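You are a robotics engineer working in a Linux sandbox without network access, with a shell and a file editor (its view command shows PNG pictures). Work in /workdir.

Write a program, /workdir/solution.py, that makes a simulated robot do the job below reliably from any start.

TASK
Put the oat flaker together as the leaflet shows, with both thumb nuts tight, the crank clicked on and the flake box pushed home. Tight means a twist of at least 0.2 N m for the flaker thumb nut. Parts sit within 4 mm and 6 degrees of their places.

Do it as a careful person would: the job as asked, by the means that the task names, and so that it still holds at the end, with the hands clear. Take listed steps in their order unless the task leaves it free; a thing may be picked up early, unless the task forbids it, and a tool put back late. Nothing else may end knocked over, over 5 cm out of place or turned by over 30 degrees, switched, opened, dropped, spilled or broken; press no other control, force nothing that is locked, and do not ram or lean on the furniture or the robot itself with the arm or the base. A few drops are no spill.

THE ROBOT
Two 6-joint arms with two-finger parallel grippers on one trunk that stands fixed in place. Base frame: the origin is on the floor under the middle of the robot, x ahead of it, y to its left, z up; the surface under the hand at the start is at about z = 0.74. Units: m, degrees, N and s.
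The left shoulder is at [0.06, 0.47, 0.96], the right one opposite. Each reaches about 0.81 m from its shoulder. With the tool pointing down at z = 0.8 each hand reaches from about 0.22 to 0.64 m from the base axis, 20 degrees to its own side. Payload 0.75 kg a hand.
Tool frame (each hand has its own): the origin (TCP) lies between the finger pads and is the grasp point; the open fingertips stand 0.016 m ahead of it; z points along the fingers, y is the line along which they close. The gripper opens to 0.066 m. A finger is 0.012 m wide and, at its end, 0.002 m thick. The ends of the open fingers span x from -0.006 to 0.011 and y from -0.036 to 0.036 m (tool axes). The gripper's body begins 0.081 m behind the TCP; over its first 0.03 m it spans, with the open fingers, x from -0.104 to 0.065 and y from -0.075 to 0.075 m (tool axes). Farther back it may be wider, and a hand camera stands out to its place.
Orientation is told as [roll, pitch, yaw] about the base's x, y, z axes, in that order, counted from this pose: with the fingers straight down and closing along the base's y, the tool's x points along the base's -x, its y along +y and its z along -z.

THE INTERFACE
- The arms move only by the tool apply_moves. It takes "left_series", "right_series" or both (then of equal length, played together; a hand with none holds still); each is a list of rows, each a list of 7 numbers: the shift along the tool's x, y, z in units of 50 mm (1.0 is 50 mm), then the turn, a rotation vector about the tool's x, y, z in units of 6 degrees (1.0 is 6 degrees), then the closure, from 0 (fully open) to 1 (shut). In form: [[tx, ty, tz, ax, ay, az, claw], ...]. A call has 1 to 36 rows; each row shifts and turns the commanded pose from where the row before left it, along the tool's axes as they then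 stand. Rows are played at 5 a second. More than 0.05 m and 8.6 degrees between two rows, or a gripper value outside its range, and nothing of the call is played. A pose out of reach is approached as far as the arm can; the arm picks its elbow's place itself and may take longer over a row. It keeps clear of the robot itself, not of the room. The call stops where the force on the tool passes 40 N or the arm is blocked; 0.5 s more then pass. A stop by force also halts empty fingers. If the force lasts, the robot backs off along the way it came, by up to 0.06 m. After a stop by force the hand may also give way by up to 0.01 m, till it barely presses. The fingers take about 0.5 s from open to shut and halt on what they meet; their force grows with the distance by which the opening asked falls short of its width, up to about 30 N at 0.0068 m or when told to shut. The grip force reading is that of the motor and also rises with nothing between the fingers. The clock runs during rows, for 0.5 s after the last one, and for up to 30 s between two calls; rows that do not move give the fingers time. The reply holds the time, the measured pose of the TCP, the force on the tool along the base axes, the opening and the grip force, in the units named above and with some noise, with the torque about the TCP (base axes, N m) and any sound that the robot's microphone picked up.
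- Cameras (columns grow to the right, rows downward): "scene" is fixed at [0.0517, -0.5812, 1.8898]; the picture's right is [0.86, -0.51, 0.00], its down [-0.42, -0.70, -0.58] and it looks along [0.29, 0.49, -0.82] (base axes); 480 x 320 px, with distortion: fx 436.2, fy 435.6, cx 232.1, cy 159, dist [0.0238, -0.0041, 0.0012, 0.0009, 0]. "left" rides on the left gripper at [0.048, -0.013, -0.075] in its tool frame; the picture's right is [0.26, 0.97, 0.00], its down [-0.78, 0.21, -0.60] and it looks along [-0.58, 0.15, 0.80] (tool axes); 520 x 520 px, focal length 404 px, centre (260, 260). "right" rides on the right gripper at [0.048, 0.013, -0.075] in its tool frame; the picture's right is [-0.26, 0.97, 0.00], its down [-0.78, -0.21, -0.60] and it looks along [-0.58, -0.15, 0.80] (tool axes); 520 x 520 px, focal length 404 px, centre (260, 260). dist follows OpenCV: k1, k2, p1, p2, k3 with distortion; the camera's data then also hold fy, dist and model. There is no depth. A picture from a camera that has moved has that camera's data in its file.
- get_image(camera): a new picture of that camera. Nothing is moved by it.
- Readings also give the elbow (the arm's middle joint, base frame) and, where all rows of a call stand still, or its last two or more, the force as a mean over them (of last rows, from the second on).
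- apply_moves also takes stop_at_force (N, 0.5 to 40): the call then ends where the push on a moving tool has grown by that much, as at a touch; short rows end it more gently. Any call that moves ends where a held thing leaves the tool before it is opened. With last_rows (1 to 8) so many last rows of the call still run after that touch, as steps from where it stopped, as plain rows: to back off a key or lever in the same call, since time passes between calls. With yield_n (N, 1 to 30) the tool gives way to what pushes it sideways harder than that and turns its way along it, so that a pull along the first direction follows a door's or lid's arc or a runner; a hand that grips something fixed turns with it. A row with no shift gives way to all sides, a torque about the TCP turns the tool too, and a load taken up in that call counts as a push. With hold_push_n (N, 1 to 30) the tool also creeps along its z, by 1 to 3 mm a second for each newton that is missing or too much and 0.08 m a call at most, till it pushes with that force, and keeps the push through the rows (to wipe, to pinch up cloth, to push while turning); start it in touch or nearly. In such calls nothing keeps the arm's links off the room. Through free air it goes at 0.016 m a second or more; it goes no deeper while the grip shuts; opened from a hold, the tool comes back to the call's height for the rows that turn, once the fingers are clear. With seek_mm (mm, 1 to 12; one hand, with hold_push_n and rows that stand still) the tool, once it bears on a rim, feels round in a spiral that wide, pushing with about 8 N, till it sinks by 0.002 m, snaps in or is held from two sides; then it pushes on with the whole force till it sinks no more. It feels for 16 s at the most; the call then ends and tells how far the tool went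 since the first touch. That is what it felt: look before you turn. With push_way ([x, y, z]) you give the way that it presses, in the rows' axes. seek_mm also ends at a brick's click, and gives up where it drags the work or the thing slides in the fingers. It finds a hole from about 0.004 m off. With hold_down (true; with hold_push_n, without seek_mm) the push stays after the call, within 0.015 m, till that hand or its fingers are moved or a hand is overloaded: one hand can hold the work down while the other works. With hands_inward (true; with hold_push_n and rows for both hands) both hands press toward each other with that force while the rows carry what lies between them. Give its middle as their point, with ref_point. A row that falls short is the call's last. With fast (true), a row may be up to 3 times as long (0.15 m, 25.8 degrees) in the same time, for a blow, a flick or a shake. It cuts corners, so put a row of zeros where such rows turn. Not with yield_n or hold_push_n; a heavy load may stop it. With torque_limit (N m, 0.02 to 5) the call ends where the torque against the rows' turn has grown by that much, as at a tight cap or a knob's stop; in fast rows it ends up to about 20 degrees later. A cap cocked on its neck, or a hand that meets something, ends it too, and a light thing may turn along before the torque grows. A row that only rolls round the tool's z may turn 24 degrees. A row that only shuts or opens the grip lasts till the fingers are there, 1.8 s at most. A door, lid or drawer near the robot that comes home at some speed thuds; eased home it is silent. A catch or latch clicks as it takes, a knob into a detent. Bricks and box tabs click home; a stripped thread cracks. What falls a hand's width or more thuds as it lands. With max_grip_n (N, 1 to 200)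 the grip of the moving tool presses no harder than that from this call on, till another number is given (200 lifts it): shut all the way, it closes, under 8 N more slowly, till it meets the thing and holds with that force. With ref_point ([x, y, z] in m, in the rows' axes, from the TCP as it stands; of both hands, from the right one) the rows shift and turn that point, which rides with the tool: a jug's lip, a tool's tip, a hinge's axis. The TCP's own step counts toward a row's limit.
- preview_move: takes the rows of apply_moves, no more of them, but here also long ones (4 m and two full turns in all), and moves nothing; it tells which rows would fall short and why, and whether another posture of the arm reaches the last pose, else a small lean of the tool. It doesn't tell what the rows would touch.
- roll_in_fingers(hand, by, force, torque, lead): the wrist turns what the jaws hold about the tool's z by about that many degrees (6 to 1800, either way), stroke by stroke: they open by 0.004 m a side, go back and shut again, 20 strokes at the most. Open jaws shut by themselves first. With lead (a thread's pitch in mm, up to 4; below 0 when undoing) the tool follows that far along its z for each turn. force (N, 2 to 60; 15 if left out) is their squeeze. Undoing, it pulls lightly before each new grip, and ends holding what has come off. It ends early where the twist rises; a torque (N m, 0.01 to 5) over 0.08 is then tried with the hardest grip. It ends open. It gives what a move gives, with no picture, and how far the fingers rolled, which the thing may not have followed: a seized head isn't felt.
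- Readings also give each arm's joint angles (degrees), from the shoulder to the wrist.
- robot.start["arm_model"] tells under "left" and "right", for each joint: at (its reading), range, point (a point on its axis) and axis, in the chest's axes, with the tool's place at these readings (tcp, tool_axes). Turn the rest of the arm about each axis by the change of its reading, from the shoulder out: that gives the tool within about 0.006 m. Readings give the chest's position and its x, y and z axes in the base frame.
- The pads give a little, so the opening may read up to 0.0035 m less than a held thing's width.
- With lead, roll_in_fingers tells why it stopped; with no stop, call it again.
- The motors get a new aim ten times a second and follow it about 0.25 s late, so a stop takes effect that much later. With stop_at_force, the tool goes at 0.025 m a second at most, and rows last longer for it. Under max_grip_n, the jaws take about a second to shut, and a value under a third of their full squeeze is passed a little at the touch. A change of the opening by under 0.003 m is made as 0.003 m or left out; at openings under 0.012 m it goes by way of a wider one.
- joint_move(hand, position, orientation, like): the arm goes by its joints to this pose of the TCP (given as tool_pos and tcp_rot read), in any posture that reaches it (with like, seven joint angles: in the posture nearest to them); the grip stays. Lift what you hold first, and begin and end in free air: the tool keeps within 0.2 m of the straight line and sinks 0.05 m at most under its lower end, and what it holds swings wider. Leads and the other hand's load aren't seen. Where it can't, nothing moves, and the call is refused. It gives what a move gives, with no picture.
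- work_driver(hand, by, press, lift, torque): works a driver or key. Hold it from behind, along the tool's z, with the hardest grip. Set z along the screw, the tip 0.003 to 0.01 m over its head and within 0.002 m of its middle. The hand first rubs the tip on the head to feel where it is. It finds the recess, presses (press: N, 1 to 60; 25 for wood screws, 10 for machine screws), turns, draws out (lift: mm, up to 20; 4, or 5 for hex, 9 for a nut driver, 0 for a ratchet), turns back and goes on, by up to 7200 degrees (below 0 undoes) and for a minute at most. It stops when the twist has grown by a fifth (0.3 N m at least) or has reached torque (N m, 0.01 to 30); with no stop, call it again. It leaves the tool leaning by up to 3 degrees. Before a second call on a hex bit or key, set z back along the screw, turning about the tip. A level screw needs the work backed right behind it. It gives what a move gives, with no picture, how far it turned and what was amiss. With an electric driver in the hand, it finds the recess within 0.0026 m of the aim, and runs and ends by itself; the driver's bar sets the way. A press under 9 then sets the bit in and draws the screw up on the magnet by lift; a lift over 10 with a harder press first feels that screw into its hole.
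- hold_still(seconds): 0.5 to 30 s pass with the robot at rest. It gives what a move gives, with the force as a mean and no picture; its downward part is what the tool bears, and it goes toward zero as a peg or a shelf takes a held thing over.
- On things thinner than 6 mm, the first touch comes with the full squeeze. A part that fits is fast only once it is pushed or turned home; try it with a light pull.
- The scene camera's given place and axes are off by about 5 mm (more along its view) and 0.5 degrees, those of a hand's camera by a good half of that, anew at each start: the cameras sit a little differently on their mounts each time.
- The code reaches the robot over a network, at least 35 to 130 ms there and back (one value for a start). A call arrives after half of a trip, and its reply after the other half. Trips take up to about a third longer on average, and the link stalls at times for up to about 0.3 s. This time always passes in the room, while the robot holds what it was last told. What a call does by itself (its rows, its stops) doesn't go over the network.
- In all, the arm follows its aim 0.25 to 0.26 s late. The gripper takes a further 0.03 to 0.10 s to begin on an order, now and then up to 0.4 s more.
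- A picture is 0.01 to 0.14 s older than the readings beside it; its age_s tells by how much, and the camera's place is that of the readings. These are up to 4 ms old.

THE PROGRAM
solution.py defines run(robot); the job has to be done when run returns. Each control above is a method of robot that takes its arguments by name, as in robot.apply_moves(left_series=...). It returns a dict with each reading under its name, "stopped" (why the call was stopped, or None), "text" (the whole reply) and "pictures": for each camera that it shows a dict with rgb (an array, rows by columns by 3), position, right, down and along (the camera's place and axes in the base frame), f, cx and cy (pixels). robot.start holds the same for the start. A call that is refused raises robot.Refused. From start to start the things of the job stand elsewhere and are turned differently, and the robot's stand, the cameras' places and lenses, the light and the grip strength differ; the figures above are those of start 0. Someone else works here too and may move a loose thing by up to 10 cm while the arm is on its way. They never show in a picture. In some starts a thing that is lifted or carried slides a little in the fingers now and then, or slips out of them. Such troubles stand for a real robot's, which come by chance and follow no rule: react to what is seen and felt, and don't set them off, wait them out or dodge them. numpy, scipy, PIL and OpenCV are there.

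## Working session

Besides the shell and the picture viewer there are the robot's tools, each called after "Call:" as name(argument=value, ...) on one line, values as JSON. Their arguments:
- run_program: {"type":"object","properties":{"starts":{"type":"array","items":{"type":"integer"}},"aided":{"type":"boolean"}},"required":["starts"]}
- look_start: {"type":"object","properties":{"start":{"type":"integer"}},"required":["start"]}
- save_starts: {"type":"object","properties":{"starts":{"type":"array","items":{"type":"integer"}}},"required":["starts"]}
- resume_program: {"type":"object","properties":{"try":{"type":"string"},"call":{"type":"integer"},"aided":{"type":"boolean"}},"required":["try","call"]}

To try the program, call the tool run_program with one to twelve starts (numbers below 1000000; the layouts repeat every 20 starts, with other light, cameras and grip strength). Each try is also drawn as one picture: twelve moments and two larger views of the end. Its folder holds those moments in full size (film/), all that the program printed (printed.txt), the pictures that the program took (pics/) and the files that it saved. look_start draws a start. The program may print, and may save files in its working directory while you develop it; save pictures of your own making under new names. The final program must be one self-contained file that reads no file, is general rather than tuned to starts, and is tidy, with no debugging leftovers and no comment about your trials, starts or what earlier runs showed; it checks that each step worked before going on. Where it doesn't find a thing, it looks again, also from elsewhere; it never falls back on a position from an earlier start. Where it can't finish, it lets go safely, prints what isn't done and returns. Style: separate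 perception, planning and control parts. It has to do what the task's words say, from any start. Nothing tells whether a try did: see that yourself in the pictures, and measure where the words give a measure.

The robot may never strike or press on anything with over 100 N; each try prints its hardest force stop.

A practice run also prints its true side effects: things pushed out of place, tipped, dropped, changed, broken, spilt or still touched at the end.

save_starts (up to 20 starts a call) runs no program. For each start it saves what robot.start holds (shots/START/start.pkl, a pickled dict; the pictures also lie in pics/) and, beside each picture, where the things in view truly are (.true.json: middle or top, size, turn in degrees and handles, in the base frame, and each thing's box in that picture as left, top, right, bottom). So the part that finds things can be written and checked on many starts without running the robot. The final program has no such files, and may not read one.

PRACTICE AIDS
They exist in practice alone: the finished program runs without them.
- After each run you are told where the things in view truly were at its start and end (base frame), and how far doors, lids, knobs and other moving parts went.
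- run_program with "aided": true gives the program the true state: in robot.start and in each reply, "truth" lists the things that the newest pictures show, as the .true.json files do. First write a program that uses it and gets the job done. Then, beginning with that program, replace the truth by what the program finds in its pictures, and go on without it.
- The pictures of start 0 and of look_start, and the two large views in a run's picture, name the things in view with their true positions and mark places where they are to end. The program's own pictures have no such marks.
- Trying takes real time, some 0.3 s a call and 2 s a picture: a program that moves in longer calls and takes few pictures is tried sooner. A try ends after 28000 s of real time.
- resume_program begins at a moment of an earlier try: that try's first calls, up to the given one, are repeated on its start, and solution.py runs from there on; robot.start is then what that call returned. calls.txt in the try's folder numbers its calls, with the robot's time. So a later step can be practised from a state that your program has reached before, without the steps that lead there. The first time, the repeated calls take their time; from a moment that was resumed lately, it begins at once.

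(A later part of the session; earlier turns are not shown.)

```bash
cd /workdir && cat src/i_job.py
```

```text
# ======================================================================================
# The job
# ======================================================================================

TRIES = 6
MOST_NUT_TURNS = 11
BRACE_POINT, HUB_BACK, KNOB_END = np.array([(-15.6, 46.1, 70), (0, -26, 0), (-71.5, 0, 27.7)]) * MM
WANTED_TWIST, LEAST_TWIST = 0.42, 0.34  # As read, in N m; the joints' friction accounts for up to 0.1 of it.


class Load:
    """A part in a hand, and the frame as that hand has to aim for it."""

    def __init__(self, arm, step, plan, place, frame):
        self.arm, self.step, self.shape, self.plan, self.frame = arm, step, step.kind.shape, plan, frame
        self.origin, self.way = place, frame[:3, :3] @ step.way
        self.held = inverse(arm.tool) @ place
        self.held[1, 3] = inverse(plan.grip.tool)[1, 3]

    @property
    def place(self):
        return self.arm.tool @ self.held

    def tool_at(self, distance):
        """The tool pose that brings the part this far before its seat."""
        return self.frame @ before_seat(self.step, distance) @ self.plan.twin @ inverse(self.held)

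    @property
    def distance(self):
        return (carry(self.frame, self.step.seat[:3, 3]) - self.place[:3, 3]) @ self.way

    @property
    def is_held(self):
        return self.arm.claw == 1 and self.arm.gap > 0.6 * MM and abs(self.arm.gap - self.plan.grip.width) < 4 * MM

    def check(self):
        if not self.is_held:
            raise Trouble(f"the {self.shape.name} is not in the fingers")

    def feel_way_in(self):
        """Works a part that has stalled off the rim of its fit. Tells whether it went on."""
        before = self.distance
        if self.way[2] < -0.5:
            self.arm.seek(self.way)
        else:
            self.arm.wriggle(self.tool_at(before - MM), self.way)
        return self.distance < before - 2 * MM

    def back_out(self):
        """Draws the part out of its fit, if it is in there."""
        clear = self.step.entry + 0.012
        if np.linalg.norm(self.place[:3, 3] - carry(self.frame, self.step.seat[:3, 3])) < clear:
            self.arm.glide(shifted(self.arm.tool, -self.way * (clear - self.distance)), 0.004, free=False)

    def sight(self, picture, others=()):
        """Measures anew how the part lies in the fingers."""
        self.check()
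        tool = self.arm.tool
        prior = firmness(spread((3, 0.5, 3), (1.5, 6, 1.5)), tool, carry(tool, PINCH) - self.place[:3, 3])
        sighting = picture.track(self.shape, self.place, prior, others)
        if sighting.quality > 0.3:
            self.held = inverse(tool) @ sighting.place
        print('  held', difference(self.held, inverse(self.plan.grip.tool)) / spread(1, 1), 'gap', self.arm.gap)  #DBG
        return sighting

    def tell(self, tag):  #DBG
        print(' ', tag, np.round(difference(inverse(self.frame) @ self.place, self.step.seat @ self.plan.twin) / spread(1, 1), 1), self.arm.force)  #DBG


class Job:
    def __init__(self, robot):
        self.arms = self.left, self.right = Arm(robot, "left"), Arm(robot, "right")
        self.robot, self.bench, self.load, self.rest = robot, Bench(self.arms), None, None

    def assemble(self):
        self.persist(lambda again: self.bench.find_mounts())
        self.persist(lambda again: self.set_up_frame())
        for step in LEAFLET:
            self.persist(lambda again: self.fit(step, again))

    def persist(self, action):
        """Does something, and after a mishap clears the hands and does it again."""
        for attempt in range(TRIES):
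            try:
                if attempt:
                    self.clear_hands()
                return action(attempt > 0)
            except (Trouble, self.robot.Refused) as trouble:
                print(f"Mishap: {trouble}.")
                reason = str(trouble)
        raise Trouble(reason)

    def clear_hands(self):
        """Puts back what a hand still holds and takes both hands away from the work."""
        load = self.load
        if load and load.is_held:
            load.back_out()
            self.set_down(min((self.rest @ twin for twin in load.step.kind.twins),
                              key=lambda place: np.linalg.norm(difference(place, load.origin)[3:])))
        elif load:
            self.bench.note_dropped(load.step.kind, carry(load.place, load.shape.middle))
        self.load = None
        for arm in self.arms:
            if arm.claw > 0 and arm.tool[2, 3] < self.bench.safe_height - 0.02:
                arm.relax()
                arm.let_go()
            arm.open()
        for arm in sorted(self.arms, key=lambda each: -each.tool[2, 3]):
            self.bench.park(arm)

    def set_up_frame(self):
        """Finds the frame, calibrates the arms on it and draws it to where both hands reach it."""
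        bench = self.bench
        arm = bench.find_frame()
        bench.map_table(arm, bench.study_frame(arm, FRAME_VIEWS))
        spot = work_spot(bench.frame, bench.table, [each.chain.shoulder for each in self.arms])
        for _ in range(3):
            if np.linalg.norm(spot[:3, 3] - bench.frame[:3, 3]) > 0.025:
                self.pull_frame(arm, shifted(bench.frame, spot[:3, 3] - bench.frame[:3, 3]))
        bench.study_frame(arm, FRAME_VIEWS[1:4])
        bench.study_frame(bench.other(arm), FRAME_VIEWS)

    def pull_frame(self, arm, spot):
        bench = self.bench
        grip, _, bend = plan_pull(arm, bench.frame, spot)
        print('pull', bench.frame[:3, 3] * 1000, spot[:3, 3] * 1000, grip.tool[:3, 3] * 1000, grip.tool[:3, 2], bend)  #DBG
        shift = spot[:3, 3] - bench.frame[:3, 3]
        arm.travel(withdrawn(bench.frame @ grip.tool, 0.06), bench.safe_height, bend)
        hold = bench.sight_frame(arm.look()) @ grip.tool
        arm.open(opening(grip))
        arm.glide(hold, 0.012)
        arm.settle(hold, 2 * MM, tries=2)
        arm.shut()
        if abs(arm.gap - grip.width) < 4 * MM:
            bench.frame, bench.stand = shifted(bench.frame, arm.drag(shift) * (1, 1, 0)), bench.stand + 1
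        arm.let_go(22 * MM)
        bench.sight_frame(arm.look(), prior=FRAME_PUSHED)

    def fit(self, step, again):
        """Puts the part of a step in its place. After a mishap it goes on from where the part has got to."""
        bench, kind, place, arm = self.bench, step.kind, None, None
        loose_fit = step.free if kind in (NUT, CRANK, BOX) else 0.0
        if again:
            if not bench.frame_is_near(bench.arm_for(kind)):
                self.set_up_frame()
            place = bench.inspect(step, (loose_fit, 0.0, step.entry), None)
        if place is None:
            arm = self.set_in(self.pick(step))
        elif not is_within(step, place, loose_fit):
            arm = self.set_in(self.pick(step, Loose(kind, bench.frame @ place, 0.0)))
        if kind is NUT:
            arm = self.screw_down(step)
        elif kind is BOX:
            arm = self.push_home(step)
        elif kind is CRANK and not self.right.snaps:
            arm = self.press_hub(step)
        place = bench.inspect(step, (0.0,), arm)
        if place is None or not is_within(step, place, 0.0):
            raise Trouble(f"the {kind.shape.name} is not in its place")
        bench.note_fitted(kind.shape, place if kind is CRANK else step.seat)

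    def pick(self, step, askew=None):
        """Lifts the part of a step off the table, standing it up first if need be, or off the frame if askew there."""
        bench, kind = self.bench, step.kind
        arms = bench.arm_for(kind), bench.other(bench.arm_for(kind))
        fitted = [(shape, bench.frame @ seat) for shape, seat in bench.fitted]
        for _ in range(4):
            part = askew or bench.find(kind)
            self.rest = self.rest if askew else part.place
            for arm in arms:
                plan = plan_transfer(arm, step, part.place, bench.around(part), bench.frame, fitted)
                if plan:
                    return self.grasp(arm, step, part, plan, -bench.frame[:3, :3] @ step.way if askew else EZ)
                righting = not askew and plan_righting(arm, kind, part.place, bench.around(part), bench.frame[2, 3])
                if righting:
                    self.grasp(arm, step, part, righting[0], EZ)
                    self.set_down(righting[1])
                    break
            else:
                break
        raise Trouble(f"no way to hold the {kind.shape.name} was found")

    def grasp(self, arm, step, part, plan, way_out):
        """Closes in on a part, looking twice on the way, grips it and draws it clear."""
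        bench, shape, place = self.bench, step.kind.shape, part.place
        bench.park(bench.other(arm))
        arm.open(opening(plan.grip))
        arm.travel(withdrawn(place @ plan.grip.tool, 0.07), bench.safe_height, plan.bend)
        for distance, doubt in ((0.035, 5), (0, 2)):
            prior = firmness(spread((doubt, doubt, 2), (0.5, 0.5, doubt)))
            sighting = arm.look().track(shape, place, prior, bench.around(part))
            if sighting.quality < 0.35:
                raise Trouble(f"the {shape.name} is no longer where it was")
            place = sighting.place
            arm.glide(withdrawn(place @ plan.grip.tool, distance), 0.008)
        arm.settle(place @ plan.grip.tool, 1.5 * MM, PINCH, tries=3)
        print('  at grip', difference(arm.tool, place @ plan.grip.tool) / spread(1, 1))  #DBG
        arm.shut()
        bench.forget(part)
        self.load = Load(arm, step, plan, place, bench.frame)
        self.load.check()
        arm.glide(shifted(arm.tool, 0.05 * way_out), 0.01)
        self.load.sight(arm.look())
        return self.load

    def set_down(self, place):
        load, tool = self.load, place @ inverse(self.load.held)
        load.arm.travel(shifted(tool, 0.03 * EZ), self.bench.safe_height + 0.04)
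        load.arm.glide(tool, 0.004, free=False)
        self.bench.loose.insert(0, Loose(load.step.kind, place, 0.0))
        self.load = None
        load.arm.let_go()

    def set_in(self, load):
        """Brings a part into its fit and lets go of it. Gives the arm."""
        load.arm.snaps = 0
        self.bring(load)
        self.insert(load)
        self.load = None
        if load.step.kind is CRANK:
            self.click_on(load.place[:3, 3])
        load.arm.let_go()
        return load.arm

    def bring(self, load):
        """Carries a part to the frame, with the other hand's camera posted to watch."""
        bench, arm = self.bench, load.arm
        goal = shifted(load.tool_at(0), load.frame[:3, :3] @ load.step.wait)
        hands = [(hand(FULL_GAP), tool) for tool in (goal, load.tool_at(0), raised(goal, bench.safe_height + 0.03))]
        bench.watch(bench.other(arm), carry(load.frame, load.step.seat[:3, 3]), hands)
        hanging = goal[2, 3] - carry(goal @ load.held, load.shape.corners)[:, 2].min()
        arm.travel(goal, bench.safe_height + hanging - 0.02)

    def gauge(self, load, doubt):
        """Measures with both hands' cameras where the frame stands to the held part."""
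        bench, arm, pairs = self.bench, load.arm, []
        picture = arm.look()
        part = load.sight(picture, [(bench.flaker, load.frame)])
        pairs.append((part, picture.track(bench.flaker, load.frame, FRAME_DOUBT, [(load.shape, load.place)])))
        picture = bench.other(arm).look()
        fingers = Shape(hand_solids(arm.gap))
        frame = picture.track(bench.flaker, load.frame, FRAME_DOUBT, [(load.shape, load.place), (fingers, arm.tool)])
        seen = frame.place @ inverse(load.frame)
        others = [(bench.flaker, frame.place), (fingers, seen @ arm.tool)]
        pairs.append((picture.track(load.shape, seen @ load.place, firmness(doubt), others), frame))
        pairs = [(part, frame) for part, frame in pairs if part.quality > 0.3 and shows_frame(frame)]
        if not pairs:
            raise Trouble(f"the {load.shape.name} could not be seen at the frame")
        step = joint_step(pairs, inverse(load.frame) @ load.place, firmness(doubt))
        load.frame = load.place @ inverse(nudged(load.place, step)) @ load.frame
        load.tell('gauged')  #DBG

    def line_up(self, load):
        arm, hover = load.arm, load.step.entry + 6 * MM
        self.gauge(load, spread(3, 1))
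        arm.glide(load.tool_at(hover + 2 * MM), 0.006)
        self.gauge(load, spread(1, 0.4))
        arm.settle(load.tool_at(hover), 0.7 * MM, load.held[:3, 3], load.way, tries=4)
        load.tell('lined up')  #DBG

    def advance(self, load, distance):
        """Moves a part along its way in, till it stalls or is this far before its seat. Tells whether it got there."""
        before = np.inf
        while distance + 0.5 * MM < load.distance < before - 0.7 * MM:
            before = load.distance
            load.arm.glide(load.tool_at(max(before - 7 * MM, distance - 1.5 * MM)), 0.002, free=False)
            load.tell('advance')  #DBG
        return load.distance < distance + 2.5 * MM

    def insert(self, load):
        arm, step = load.arm, load.step
        for _ in range(5):
            self.line_up(load)
            while not self.advance(load, step.free) and load.feel_way_in():
                load.sight(arm.look(), [(self.bench.flaker, load.frame)])
                load.tell('sought')  #DBG
            self.gauge(load, spread(1.5, 0.5))
            if load.distance < step.free + 3 * MM:
                return
            load.back_out()
        raise Trouble(f"the {load.shape.name} does not go in")

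    def set_against(self, arm, point, way, distance, hiding=()):
        """Puts the shut fingertips this far before a point of the flaker. Gives the tool pose that touches it."""
        bench = self.bench
        touch, bend = plan_touch(arm, bench.frame, point, way, [(bench.flaker, bench.frame)])
        print('touch', touch[:3, 2], bend)  #DBG
        arm.travel(bench.frame @ shifted(touch, -way * (distance + 0.015)), bench.safe_height, bend)
        frame = bench.sight_frame(arm.look(), hiding)
        arm.shut()
        arm.glide(frame @ shifted(touch, -way * distance), 0.004, free=False)
        return frame @ touch

    def click_on(self, hub):
        """Presses on the crank with the right hand until it snaps, while the left one holds the frame against it."""
        left, right, way = self.left, self.right, self.bench.frame[:3, 1]
        if right.snaps:
            return
        self.set_against(left, BRACE_POINT, -EY, -2 * MM)
        start = right.tool[:3, 3]
        for force in np.arange(4, 27, 2):
            left.bear(-max(3, force - 4) * way, carry(left.tool, FINGERTIP))
            right.bear(force * way, hub)
            print('  press', force, left.force, right.force, (right.tool[:3, 3] - start) * 1000)  #DBG
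            if right.snaps or abs((right.tool[:3, 3] - start) @ way) > 0.015:
                break
        for share in (0.5, 0):
            right.bear(share * force * way, hub)
            left.bear(-share * force * way, carry(left.tool, FINGERTIP))
        left.let_go()

    def press_hub(self, step):
        """Presses a crank that hangs loose on its axle with the fingertips. Gives the arm."""
        touch = self.set_against(self.right, carry(step.seat, HUB_BACK), EY, 0.0)
        self.click_on(carry(touch, FINGERTIP))
        self.right.let_go()
        if not self.right.snaps:
            raise Trouble("the crank does not click on")
        return self.right

    def push_home(self, step):
        """Pushes the flake box in by its knob. Gives the arm."""
        arm, way = self.bench.arm_for(step.kind), self.bench.frame[:3, 0]
        box = step.kind.shape, self.bench.frame @ before_seat(step, step.free)
        touch = self.set_against(arm, carry(step.seat, KNOB_END), EX, step.free + 12 * MM, [box])
        arm.shove(shifted(touch, 7 * MM * way), way, 6)
        arm.relax()
        arm.let_go()
        return arm

    def screw_down(self, step):
        """Runs a nut down its stud, stroke by stroke, and tightens it. Gives the arm."""
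        bench, height, bears = self.bench, step.free, False
        nut = carry(bench.frame, step.seat[:3, 3] + height * EZ)
        arm, tilt, swing = plan_strokes(self.arms, nut)
        print('strokes', arm.side, tilt, swing)  #DBG
        bench.park(bench.other(arm))
        arm.open(NUT_OPENING)
        arm.travel(withdrawn(stroke_pose(arm, nut, tilt, swing), 0.03), bench.safe_height, 1)
        for stroke in range(MOST_NUT_TURNS * 180 // swing):
            if bears or stroke < 2 or stroke % 4 == 0:
                pair = bench.sight_part(arm.look(), NUT.shape, [before_seat(step, height)], spread((1, 1, 2), 0.5))
                if not pair:
                    raise Trouble("the thumb nut is not seen on its stud")
                nut, height = pair[0].place[:3, 3], (inverse(pair[1].place) @ pair[0].place - step.seat)[2, 3]
                print('  nut', stroke, round(height * 1000, 1), arm.force)  #DBG
            poses = [stroke_pose(arm, nut, tilt, angle) for angle in np.linspace(swing, -swing, 2 + swing // 4)]
            if not stroke:
                arm.glide(poses[0], 0.006)
            arm.settle(poses[0], 1.5 * MM, PINCH, tries=2)
            arm.shut()
            if bears and height < 1.5 * MM and self.tighten(arm, nut):
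                arm.open(NUT_OPENING)
                arm.relax()
                arm.glide(withdrawn(arm.tool, 0.05), 0.01)
                arm.open()
                return arm
            bears = not arm.follow([arm.joints_for(tool) for tool in poses[1:]], free=False, torque_limit=0.2)
            arm.open(NUT_OPENING)
            if bears:
                arm.jump(arm.aim)
            reached = min(range(len(poses)), key=lambda at: np.linalg.norm(difference(poses[at], arm.tool)[3:]))
            arm.follow([arm.joints_for(tool) for tool in poses[reached::-1]])
        raise Trouble("a thumb nut does not get tight")

    def tighten(self, arm, nut):
        """Turns a seated nut on by small steps until the twist is well over what is asked. Tells whether it got so."""
        start, most = arm.tool, 0.0
        for angle in np.arange(2.5, 41, 2.5):
            swing = pose(None, nut) @ flat_pose(0, 0, 0, -angle) @ pose(None, -nut)
            arm.play([arm.joints_for(swing @ start) - arm.lags.mean(0)])
            most = max(most, (arm.moment + np.cross(arm.tool[:3, 3] - nut, arm.force))[2])
            print('  twist', angle, round(most, 2), arm.moment, arm.force)  #DBG
            if most > WANTED_TWIST:
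                break
        return most > LEAST_TWIST


def run(robot):
    job = Job(robot)
    try:
        job.assemble()
        print("The oat flaker is put together.")
    except Trouble as trouble:
        missing = [step.kind.shape.name for step in LEAFLET[len(job.bench.fitted):]]
        print(f"Gave up, as {trouble}. Not fitted: {', '.join(missing)}.")
    try:
        job.persist(lambda again: job.clear_hands())
    except Trouble as trouble:
        print(f"The hands could not be taken clear, as {trouble}.")
```

```bash
cd /workdir && cat src/g_control.py src/c_parts.py
```

```text
# ======================================================================================
# Control
# ======================================================================================

ROW_SHIFT, ROW_TURN, ROWS_PER_CALL = 0.05, 6.0, 36
MOST_LEAD = np.radians(6)
STIFFNESS = np.array([60, 200, 200, 70, 70, 10])
LEARNING = np.array([0.15, 0.35, 0.15, 0.15, 0.15, 0.15])


class Arm:
    """Moves one arm to true tool poses, allowing for its joint offsets and friction."""

    def __init__(self, robot, side):
        self.robot, self.side, self.snaps = robot, side, 0
        self.read = self.chain = Chain(robot.start["arm_model"][side], robot.start["chest position"])
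        self.note(robot.start)
        self.eye = Eye(robot.start["pictures"][side], self.read.tool(self.read.modelled))
        self.lags = np.radians([(-0.1, 0.2, 0.1, -0.1, -0.1, -0.1), (0.1, 1.9, 0.8, 0.2, 0.3, 0.2)])
        self.aim, self.aim_known, self.claw = self.joints - self.lags.mean(0), False, 0.0

    def note(self, reply):
        rotation = Rotation.from_euler("xyz", reply[self.side + "_tcp_rot"], degrees=True).as_matrix() @ TOOL_DOWN
        self.joints = self.read.polished(self.read.from_readings(reply[self.side + "_joint angles"]),
                                         pose(rotation, reply[self.side + "_tool_pos"]))
        self.gap = reply[self.side + "_finger_gap"]
        self.force, self.moment = np.array(reply[self.side + "_ft_force"]), np.array(reply[self.side + "_moment"])
        self.reply = reply
        self.snaps += any("heard" in line and "snap" in line for line in reply.get("text", "").splitlines())

    @property
    def tool(self):
        return self.chain.tool(self.joints)

    @property
    def bend(self):
        return 1 if self.joints[4] >= 0 else -1

    def joints_for(self, tool, bend=None):
        joints = self.chain.solve(tool, bend or self.bend)
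        if joints is None:
            raise Trouble(f"a pose is out of the {self.side} arm's reach")
        return joints

    def margin(self, tool, bend=None):
        return self.chain.margin(self.chain.solve(tool, bend or self.bend))

    def look(self):
        shot = self.robot.get_image(camera=self.side)["pictures"][self.side]
        self.joints = self.read.polished(self.joints, self.eye.read_tool(shot))
        return self.eye.picture(shot, self.tool, self.gap)

    def play(self, aims, **options):
        """Sends the motors through joint aims, a row or more each. Tells whether all rows were played."""
        rows, passed = [], [self.aim]
        for aim in aims:
            start = passed[-1]
            step = difference(self.read.tool(aim), self.read.tool(start))
            count = 1 + int(max(np.linalg.norm(step[:3]) / 0.045, np.degrees(np.linalg.norm(step[3:])) / 8,
                                np.degrees(np.abs(aim - start).max()) / 15))
            for between in np.linspace(start, aim, count + 1)[1:]:
                row = inverse(self.read.tool(passed[-1])) @ self.read.tool(between)
                rows.append(np.r_[row[:3, 3] / ROW_SHIFT, np.degrees(turn_vector(row)) / ROW_TURN, self.claw].tolist())
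                passed.append(between)
        for first in range(0, len(rows), ROWS_PER_CALL):
            self.note(self.robot.apply_moves(**{self.side + "_series": rows[first:first + ROWS_PER_CALL]}, **options))
            if self.reply["stopped"] or "out of reach" in self.reply["text"]:
                self.forget_aim()
                if "left the tool" in self.reply["text"]:
                    raise Trouble(f"a part slipped out of the {self.side} hand")
                return False
        self.aim = passed[-1]
        return True

    def forget_aim(self):
        self.aim, self.aim_known = self.joints.copy(), False

    def jump(self, aim):
        """Goes to a joint aim by the robot's own planner, which also makes the aim known again."""
        tool = self.read.tool(aim)
        angles = Rotation.from_matrix(tool[:3, :3] @ TOOL_DOWN).as_euler("xyz", degrees=True)
        self.note(self.robot.joint_move(hand=self.side, position=tool[:3, 3].tolist(), orientation=angles.tolist(),
                                        like=self.read.to_readings(aim)))
        self.aim, self.aim_known = aim, True
        if self.reply["stopped"]:
            self.forget_aim()

    def follow(self, path, free=True, **options):
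        """Runs through joint positions, aiming past each by what the joints trail. In free air that is learnt."""
        reached, ways, aims = self.joints, np.zeros(6), []
        slack = np.radians(0.15)
        lag = np.clip(self.joints - self.aim, self.lags[0] - slack, self.lags[1] + slack)
        for joints in path:
            moves = np.abs(joints - reached) > np.radians(0.04)
            ways = np.where(moves, np.sign(joints - reached), ways)
            reached = np.where(moves, joints, reached)
            aims.append(reached - np.select([ways > 0, ways < 0], self.lags, lag))
        if not self.play(aims + aims[-1:], **options):
            return False
        if free:
            surprise = np.clip(self.joints - reached, -np.radians(1), np.radians(1))
            self.lags += LEARNING * surprise * [ways > 0, ways < 0]
            self.lags = np.where(self.lags[0] > self.lags[1], self.lags.mean(0), self.lags)
        return True

    def glide(self, goal, pace=0.02, **options):
        """Moves the tool along a straight line, easing in at its end."""
        start = self.tool
        step = difference(goal, start)
        count = 1 + int(max(np.linalg.norm(step[:3]) / pace, np.linalg.norm(step[3:]) / np.radians(6)))
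        shares = np.r_[np.arange(1, count), count - 0.4, count - 0.1, count] / count
        return self.follow([self.joints_for(self.chain.drawn_in(nudged(start, step * share), 8)) for share in shares],
                           **options)

    def settle(self, goal, tolerance=1.0 * MM, point=(0, 0, 0), way=None, tries=6):
        """Corrects the pose until a point of the tool is within tolerance; along the given way less is asked."""
        for _ in range(tries):
            miss = carry(goal, point) - carry(self.tool, point)
            if way is not None:
                miss -= np.clip(miss @ way, -2 * MM, 3 * MM) * way
            if np.linalg.norm(miss) < tolerance and np.linalg.norm(difference(goal, self.tool)[3:]) < np.radians(0.8):
                return True
            motion = self.chain.jacobian(self.joints, carry(self.tool, point)) / spread(1, 0.8)[:, None]
            wish = np.r_[miss, difference(goal, self.tool)[3:]] / spread(1, 0.8)
            self.follow([self.joints + fewest_joints(motion, wish)])
        return False

    def travel(self, goal, height, bend=None):
        """Goes up to a height of the tool, across and down to the goal."""
        bend = bend or self.bend
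        if self.tool[2, 3] < height - 0.01:
            self.glide(self.chain.drawn_in(raised(self.tool, height)), 0.03)
        above = self.joints_for(self.chain.drawn_in(raised(goal, height)), bend)
        if bend != self.bend:
            self.jump(above - self.lags[1])
        else:
            if not self.aim_known:
                self.jump(self.aim)
            self.follow(level_path(self, self.joints, above, height))
        if np.linalg.norm(goal[:3, 3] - self.tool[:3, 3]) > 0.008:
            self.glide(goal, 0.03)

    def open(self, gap=FULL_GAP):
        self.claw = float(np.clip(1 - gap / FULL_GAP, 0, 1))
        self.play([self.aim])

    def shut(self):
        self.open(0.0)

    def let_go(self, room=9 * MM):
        """Opens the fingers a little, backs away and opens them fully."""
        self.open(self.gap + room)
        self.glide(withdrawn(self.tool, 0.06), 0.01)
        self.open()

    def relax(self):
        """Takes the strain off whatever the hand is pressing on."""
        self.play([self.joints - self.lags.mean(0)] * 2)

    def seek(self, way):
        """Feels round for the hole on whose rim a held part bears from above."""
        self.play([self.aim] * 5, hold_push_n=4, seek_mm=4, push_way=(way @ self.read.tool(self.aim)[:3, :3]).tolist())
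        self.jump(self.joints - self.lags.mean(0))

    def give(self, force, point):
        """How far the soft joints have to be aimed past their places to put a force on a point."""
        return force @ self.chain.jacobian(self.joints, point)[:3] / STIFFNESS

    def wriggle(self, centre, way):
        """Circles round a pose while leaning lightly along a level way, so that a part slips off a rim into its hole."""
        side, lead = unit(np.cross(way, EZ)), self.give(1.5 * way, centre[:3, 3])
        shifts = [3.5 * MM * np.sin(angle / 6) * (np.cos(angle) * side + np.sin(angle) * EZ)
                  for angle in np.linspace(0, 6 * np.pi, 34)]
        self.follow([self.joints_for(shifted(centre, shift)) + lead for shift in shifts], free=False)

    def bear(self, force, point):
        """Leans the hand with about this force on what it touches at a point."""
        lead = np.clip(self.give(force, point), -MOST_LEAD, MOST_LEAD)
        self.play([self.joints + lead - np.where(lead > 0, self.lags[0], self.lags[1])] * 2)

    def shove(self, goal, way, most):
        """Pushes something along a level line toward the goal, leaning in as hard as it resists, up to a force."""
        force = 0.0
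        for _ in range(50):
            left = (goal[:3, 3] - self.tool[:3, 3]) @ way
            if left < 0 or force > most:
                break
            joints, give = self.joints_for(shifted(goal, (4 * MM - left) * way)), self.give(way, self.tool[:3, 3])
            self.follow([joints + force * give], free=False)
            force = max(0.0, force + 0.8 * give @ (joints - self.joints) / (give @ give))
            print('  shove', difference(self.tool, shifted(goal, -left * way)) / spread(1, 1), round(left * 1000, 1), round(force, 1), self.force)  #DBG

    def force_to(self, goal, gain=0.8):
        """Adds what the joints still lack to their aims, so that they bear harder toward the goal."""
        aim = self.aim + gain * (self.joints_for(self.chain.drawn_in(goal, 8)) - self.joints)
        return self.play([np.clip(aim, self.joints - MOST_LEAD, self.joints + MOST_LEAD)])

    def drag(self, shift):
        """Slides what the hand grips over the table, bearing part of its weight. Gives the shift that was made."""
        start, way, length = self.tool, unit(shift), np.linalg.norm(shift)
        for stroke in range(50):
            gone = (self.tool[:3, 3] - start[:3, 3]) @ way
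            if gone > length - 3 * MM or self.gap < 5 * MM:
                break
            lift = 5 * MM if self.force[2] > -10 else 0.0
            lead = 0.015 if stroke > 5 or not lift else 0.0
            self.force_to(shifted(start, way * min(length, gone + lead) + lift * EZ))
        print('  dragged', stroke, (self.tool[:3, 3] - start[:3, 3]) * 1000, self.force, self.gap)  #DBG
        self.relax()
        return self.tool[:3, 3] - start[:3, 3]
def frame_solids():
    base = np.vstack([cuboid((-66, 66), (-80, 80), (1, 10.8)), cuboid((-64.8, 64.8), (-78.8, 78.8), (0, 12))])
    solids = [(GREEN, base), (WOOD, cuboid((44.3, 50), (-28, 28), (12, 68)))]
    middle_tooth = [(-11.2, 86), (-11.2, 97), (-9.7, 98.5), (9.7, 98.5), (11.2, 97), (11.2, 86)]
    ledge = [(20, 86), (20, 97), (21.5, 98.5), (50, 98.5), (50, 86)]
    for side in (-1, 1):
        y = (28 * side, 46.1 * side)
        solids += [(WOOD, cuboid((-50, 50), y, (12, 86))), (WOOD, slab(middle_tooth, y)),
                   (STEEL, lathe(2, (-39 * side, 37 * side), [(123.2, 3), (154.5, 3)], 16))]
        for end in (-1, 1):
            solids += [(WOOD, slab([(end * x, z) for x, z in ledge], y)),
                       (WOOD, cuboid((23 * end, 50 * end), y, (98.5, 123.2)))]
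    return solids


def roller_solids(axle_end):
    return [(STEEL, lathe(1, (0, 0), [(-25.1, 15), (25.1, 15)])),
            (STEEL, lathe(1, (0, 0), [(-axle_end, 3), (1 - axle_end, 4), (45, 4), (46, 3)], 16))]


def block_solids():
    solids = [(WALNUT, np.vstack([cuboid((-20.8, 20.8), (-9, 9), (4,)), cuboid((-22.3, 22.3), (-9, 9), (5.5, 28.5))]))]
    for side in (-1, 1):
        flange = [cuboid((-27.9, 27.9), (inner * side, 12.6 * side), z) for inner, z in ((11, (13.4,)), (9.5, (15, 28.5)))]
        solids += [(WALNUT, np.vstack(flange)), (WALNUT, cuboid((11.8 * side, 19.4 * side), (-9, 9), (0, 4)))]
    return solids


def cover_solids():
    solids = [(WOOD, cuboid((-50, 50), (-46, 46), (0, 7.9))), (HOLE, lathe(2, (0, 0), [(7, 12.9), (7.92, 12.9)]))]
    solids += [(STEEL, wall) for wall in funnel_walls((20.2, 23.2, 7.9), (20.2, 23.2, 22), 3)]
    return solids + [(HOLE, lathe(2, (-39 * side, 37 * side), [(7, 3.7), (7.92, 3.7)], 16)) for side in (-1, 1)]


def nut_solids():
    return [(STEEL, lathe(2, (0, 0), [(0, 9), (15, 9)])), (STEEL, lathe(2, (0, 0), [(15, 12.9), (26, 12.9)])),
            (HOLE, lathe(2, (0, 0), [(25, 3.1), (26.02, 3.1)], 16))]


def hopper_solids():
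    levels = [(14.9, 17.5, 0), (14.9, 17.5, 20.6), (44, 29, 58.3), (44, 29, 72)]
    return [(STEEL, wall) for low, high in zip(levels, levels[1:]) for wall in funnel_walls(low, high, 2.1)]


def crank_solids():
    return [(BRASS, lathe(1, (0, 0), [(0, 11), (-26, 11)])), (HOLE, lathe(1, (0, 0), [(0.02, 5.2), (-1, 5.2)], 16)),
            (BRASS, cuboid((-61.6, 0), (-19.2, -24.7), (-6.2, 6.2))),
            (WALNUT, lathe(1, (-55, 0), [(-24.5, 7.9), (-26.5, 9.7), (-29, 10.6), (-69.3, 10.6),
                                         (-71.8, 9.7), (-74, 7.9)]))]


def box_solids():
    solids = [(WOOD, wall) for wall in funnel_walls((48.7, 26.7, 0), (48.7, 26.7, 45), 3.7)]
    return solids + [(WOOD, cuboid((-45, 45), (-23, 23), (0, 3))), (WALNUT, cuboid((-54.3, -48.7), (-27, 27), (0, 52))),
                     (WALNUT, lathe(0, (0, 27.7), [(-54.3, 5.7), (-71.5, 8.7)]))]


FULL_GAP = 0.066
PINCH, FINGERTIP = np.array([(2.7, 0, 8), (3.3, 0, 15.8)]) * MM


def finger_solids(gap):
    """Both fingers in the tool frame: a blade and a heel each."""
    blade = np.vstack([cuboid((-1.64, 8.28), (0.08, 1.88), (15.8,)), cuboid((-24.84, 21.53), (6.48, 30.7), (-50,))])
    heel = np.vstack([cuboid((-25, 22), (6.5, 30), (-50, -81)), cuboid((-31, 29), (8, 30), (-60, -72))])
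    return [(FINGER, (points + (0, gap / MM / 2, 0)) * (1, side, 1)) for points in (blade, heel) for side in (-1, 1)]


def hand_solids(gap):
    """The fingers with their rail, the housing and the camera."""
    return finger_solids(gap) + [(FINGER, cuboid((-31, 31), (-75, 75), (-81, -200))),
                                 (FINGER, cuboid((-104, 0), (-35, 35), (-81, -160))),
                                 (FINGER, cuboid((30, 65), (-35, 35), (-68, -115)))]


# ======================================================================================
# The parts: how each can be held and where the leaflet puts it
# ======================================================================================

Grip = namedtuple("Grip", "tool width cost")
Kind = namedtuple("Kind", "shape side twins grips rivals falls handholds", defaults=[(), (), ()])
Step = namedtuple("Step", "kind seat way free entry wait")


def grips(point, depth, width, yaws, tilts, spins=(0,), best_tilt=0):
    """Tool poses in a part's frame that pinch a point of it (mm), so far ahead of the TCP."""
    found = []
    for yaw, tilt, spin in itertools.product(yaws, tilts, spins):
        tool = pose(leaning(yaw, tilt), (point - leaning(yaw, tilt) @ (2.7, 0, depth)) * MM)
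        found.append(Grip(pose(about(EY, spin)) @ tool, width * MM, abs(tilt - best_tilt)))
    return found


def turns(axis, step):
    return [pose(about(axis, angle)) for angle in range(0, 360, step)]


SAME, REVERSED = turns(EZ, 180)
TILTS, ROUND = range(-45, 46, 5), range(-180, 180, 5)
ROLLER_GRIPS = grips((0, 0, 40), -32.5, 30, (90, -90), range(-20, 21, 5), range(-30, 31, 10))
FRAME = Shape(frame_solids(), "frame")
TRUNK = Shape([(BLACK, cuboid((100, 178), (-700, 700), (700, 825)))], "trunk"), SAME
SHORT_SHAPE, LONG_SHAPE = Shape(roller_solids(46), "short roller"), Shape(roller_solids(76), "long roller")

SHORT_ROLLER = Kind(SHORT_SHAPE, "right", [a @ b for a in turns(EY, 5) for b in (SAME, REVERSED)], ROLLER_GRIPS,
                    [(LONG_SHAPE, SAME), (LONG_SHAPE, REVERSED)])
LONG_ROLLER = Kind(LONG_SHAPE, "right", turns(EY, 5), ROLLER_GRIPS, [(SHORT_SHAPE, SAME), (LONG_SHAPE, REVERSED)])
BLOCK = Kind(Shape(block_solids(), "bearing block"), "left", (SAME, REVERSED),
             grips((0, 0, 22.5), 7, 25.2, (0, 180), TILTS), falls=[about(EX, 90), about(EY, 90), about(EX, 180)],
             handholds=grips((0, 0, 19), 7, 25.2, (0, 180), ROUND) + grips((0, 0, 19), 4, 55.8, (90, -90), ROUND))
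COVER = Kind(Shape(cover_solids(), "cover"), "left", (SAME, REVERSED),
             grips((0, 0, 17), 10, 46.4, (0, 180), TILTS) + grips((0, 0, 17), 10, 40.4, (90, -90), TILTS))
NUT = Kind(Shape(nut_solids(), "thumb nut"), "right", turns(EZ, 15),
           grips((0, 0, 20.5), 8, 26, range(0, 360, 15), range(0, 31, 5)), falls=[about(EX, a) for a in (75, 90, 180)],
           handholds=grips((0, 0, 17), 8, 26, (90, -90), ROUND))
HOPPER = Kind(Shape(hopper_solids(), "hopper"), "left", (SAME, REVERSED), grips((0, 0, 65), 7, 58, (0, 180), TILTS),
              falls=[about(EX, 79), about(EY, 63.5), about(EX, 180)],
              handholds=grips((0, 0, 62), 8, 58, (0, 180), ROUND) + grips((43, 0, 66), 10, 2.1, (90, -90), ROUND))
CRANK = Kind(Shape(crank_solids(), "crank"), "right", turns(EY, 10),
             [grip for flip in (0, 180)
              for grip in grips((-23, -22, 0), 9, 5.5, (0, 180), range(flip - 30, flip + 31, 5), best_tilt=flip + 10)],
             falls=[about(EX, 180)])
BOX = Kind(Shape(box_solids(), "flake box"), "left", (SAME,),
           grips((-30, 0, 33), 2, 53.4, (0,), range(25, 61, 5), best_tilt=40), falls=[about(EX, 90), about(EX, -90)],
           handholds=grips((-51.5, 0, 38), 4, 5.6, (90, -90), ROUND) + grips((-10, 0, 33), 2, 53.4, (0, 180), TILTS))


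def lies(kind, floor, fall=np.eye(3)):
    """The poses in which a part can rest on a floor, upright or fallen over, leaving out those that look alike."""
    alike = sum(fall[2] @ twin[:3, :3] @ fall[2] > 0.9999 for twin in kind.twins)
    height = floor - (kind.shape.corners @ fall[2]).min()
    return [flat_pose(0, 0, height, yaw) @ pose(fall) for yaw in np.arange(6, 360 / alike, 12)]


def fitting(kind, seat, way, free, entry, wait):
    return Step(kind, pose(None, np.array(seat) * MM), unit(way), free * MM, entry * MM, np.array(wait) * MM)


# Seat in the frame, way in, how far before the seat a part may be let go and enters its fit, and where it waits.
LEAFLET = [
    fitting(SHORT_ROLLER, (15.6, 0, 91.5), -EZ, 4, 45, (0, 0, 68)),
    fitting(LONG_ROLLER, (-15.6, 0, 91.5), -EZ, 6, 45, (0, 0, 68)),
    fitting(BLOCK, (0, -37, 96), -EZ, 0, 24, (0, 0, 50)),
    fitting(BLOCK, (0, 37, 96), -EZ, 0, 24, (0, 0, 50)),
    fitting(COVER, (0, 0, 124.5), -EZ, 0, 30.5, (0, 0, 57)),
    fitting(NUT, (-39, 37, 132.5), -EZ, 7, 22.5, (0, 0, 50)),
    fitting(NUT, (39, -37, 132.5), -EZ, 7, 22.5, (0, 0, 50)),
    fitting(HOPPER, (0, 0, 132.5), -EZ, 0, 14, (0, 0, 45)),
    fitting(CRANK, (-15.6, -56, 91.5), EY, 3, 22, (-20, -38, 40)),
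    fitting(BOX, (-4.8, 0, 13), (1, 0, -0.06), 42, 95, (-120, 0, 55)),
]
```

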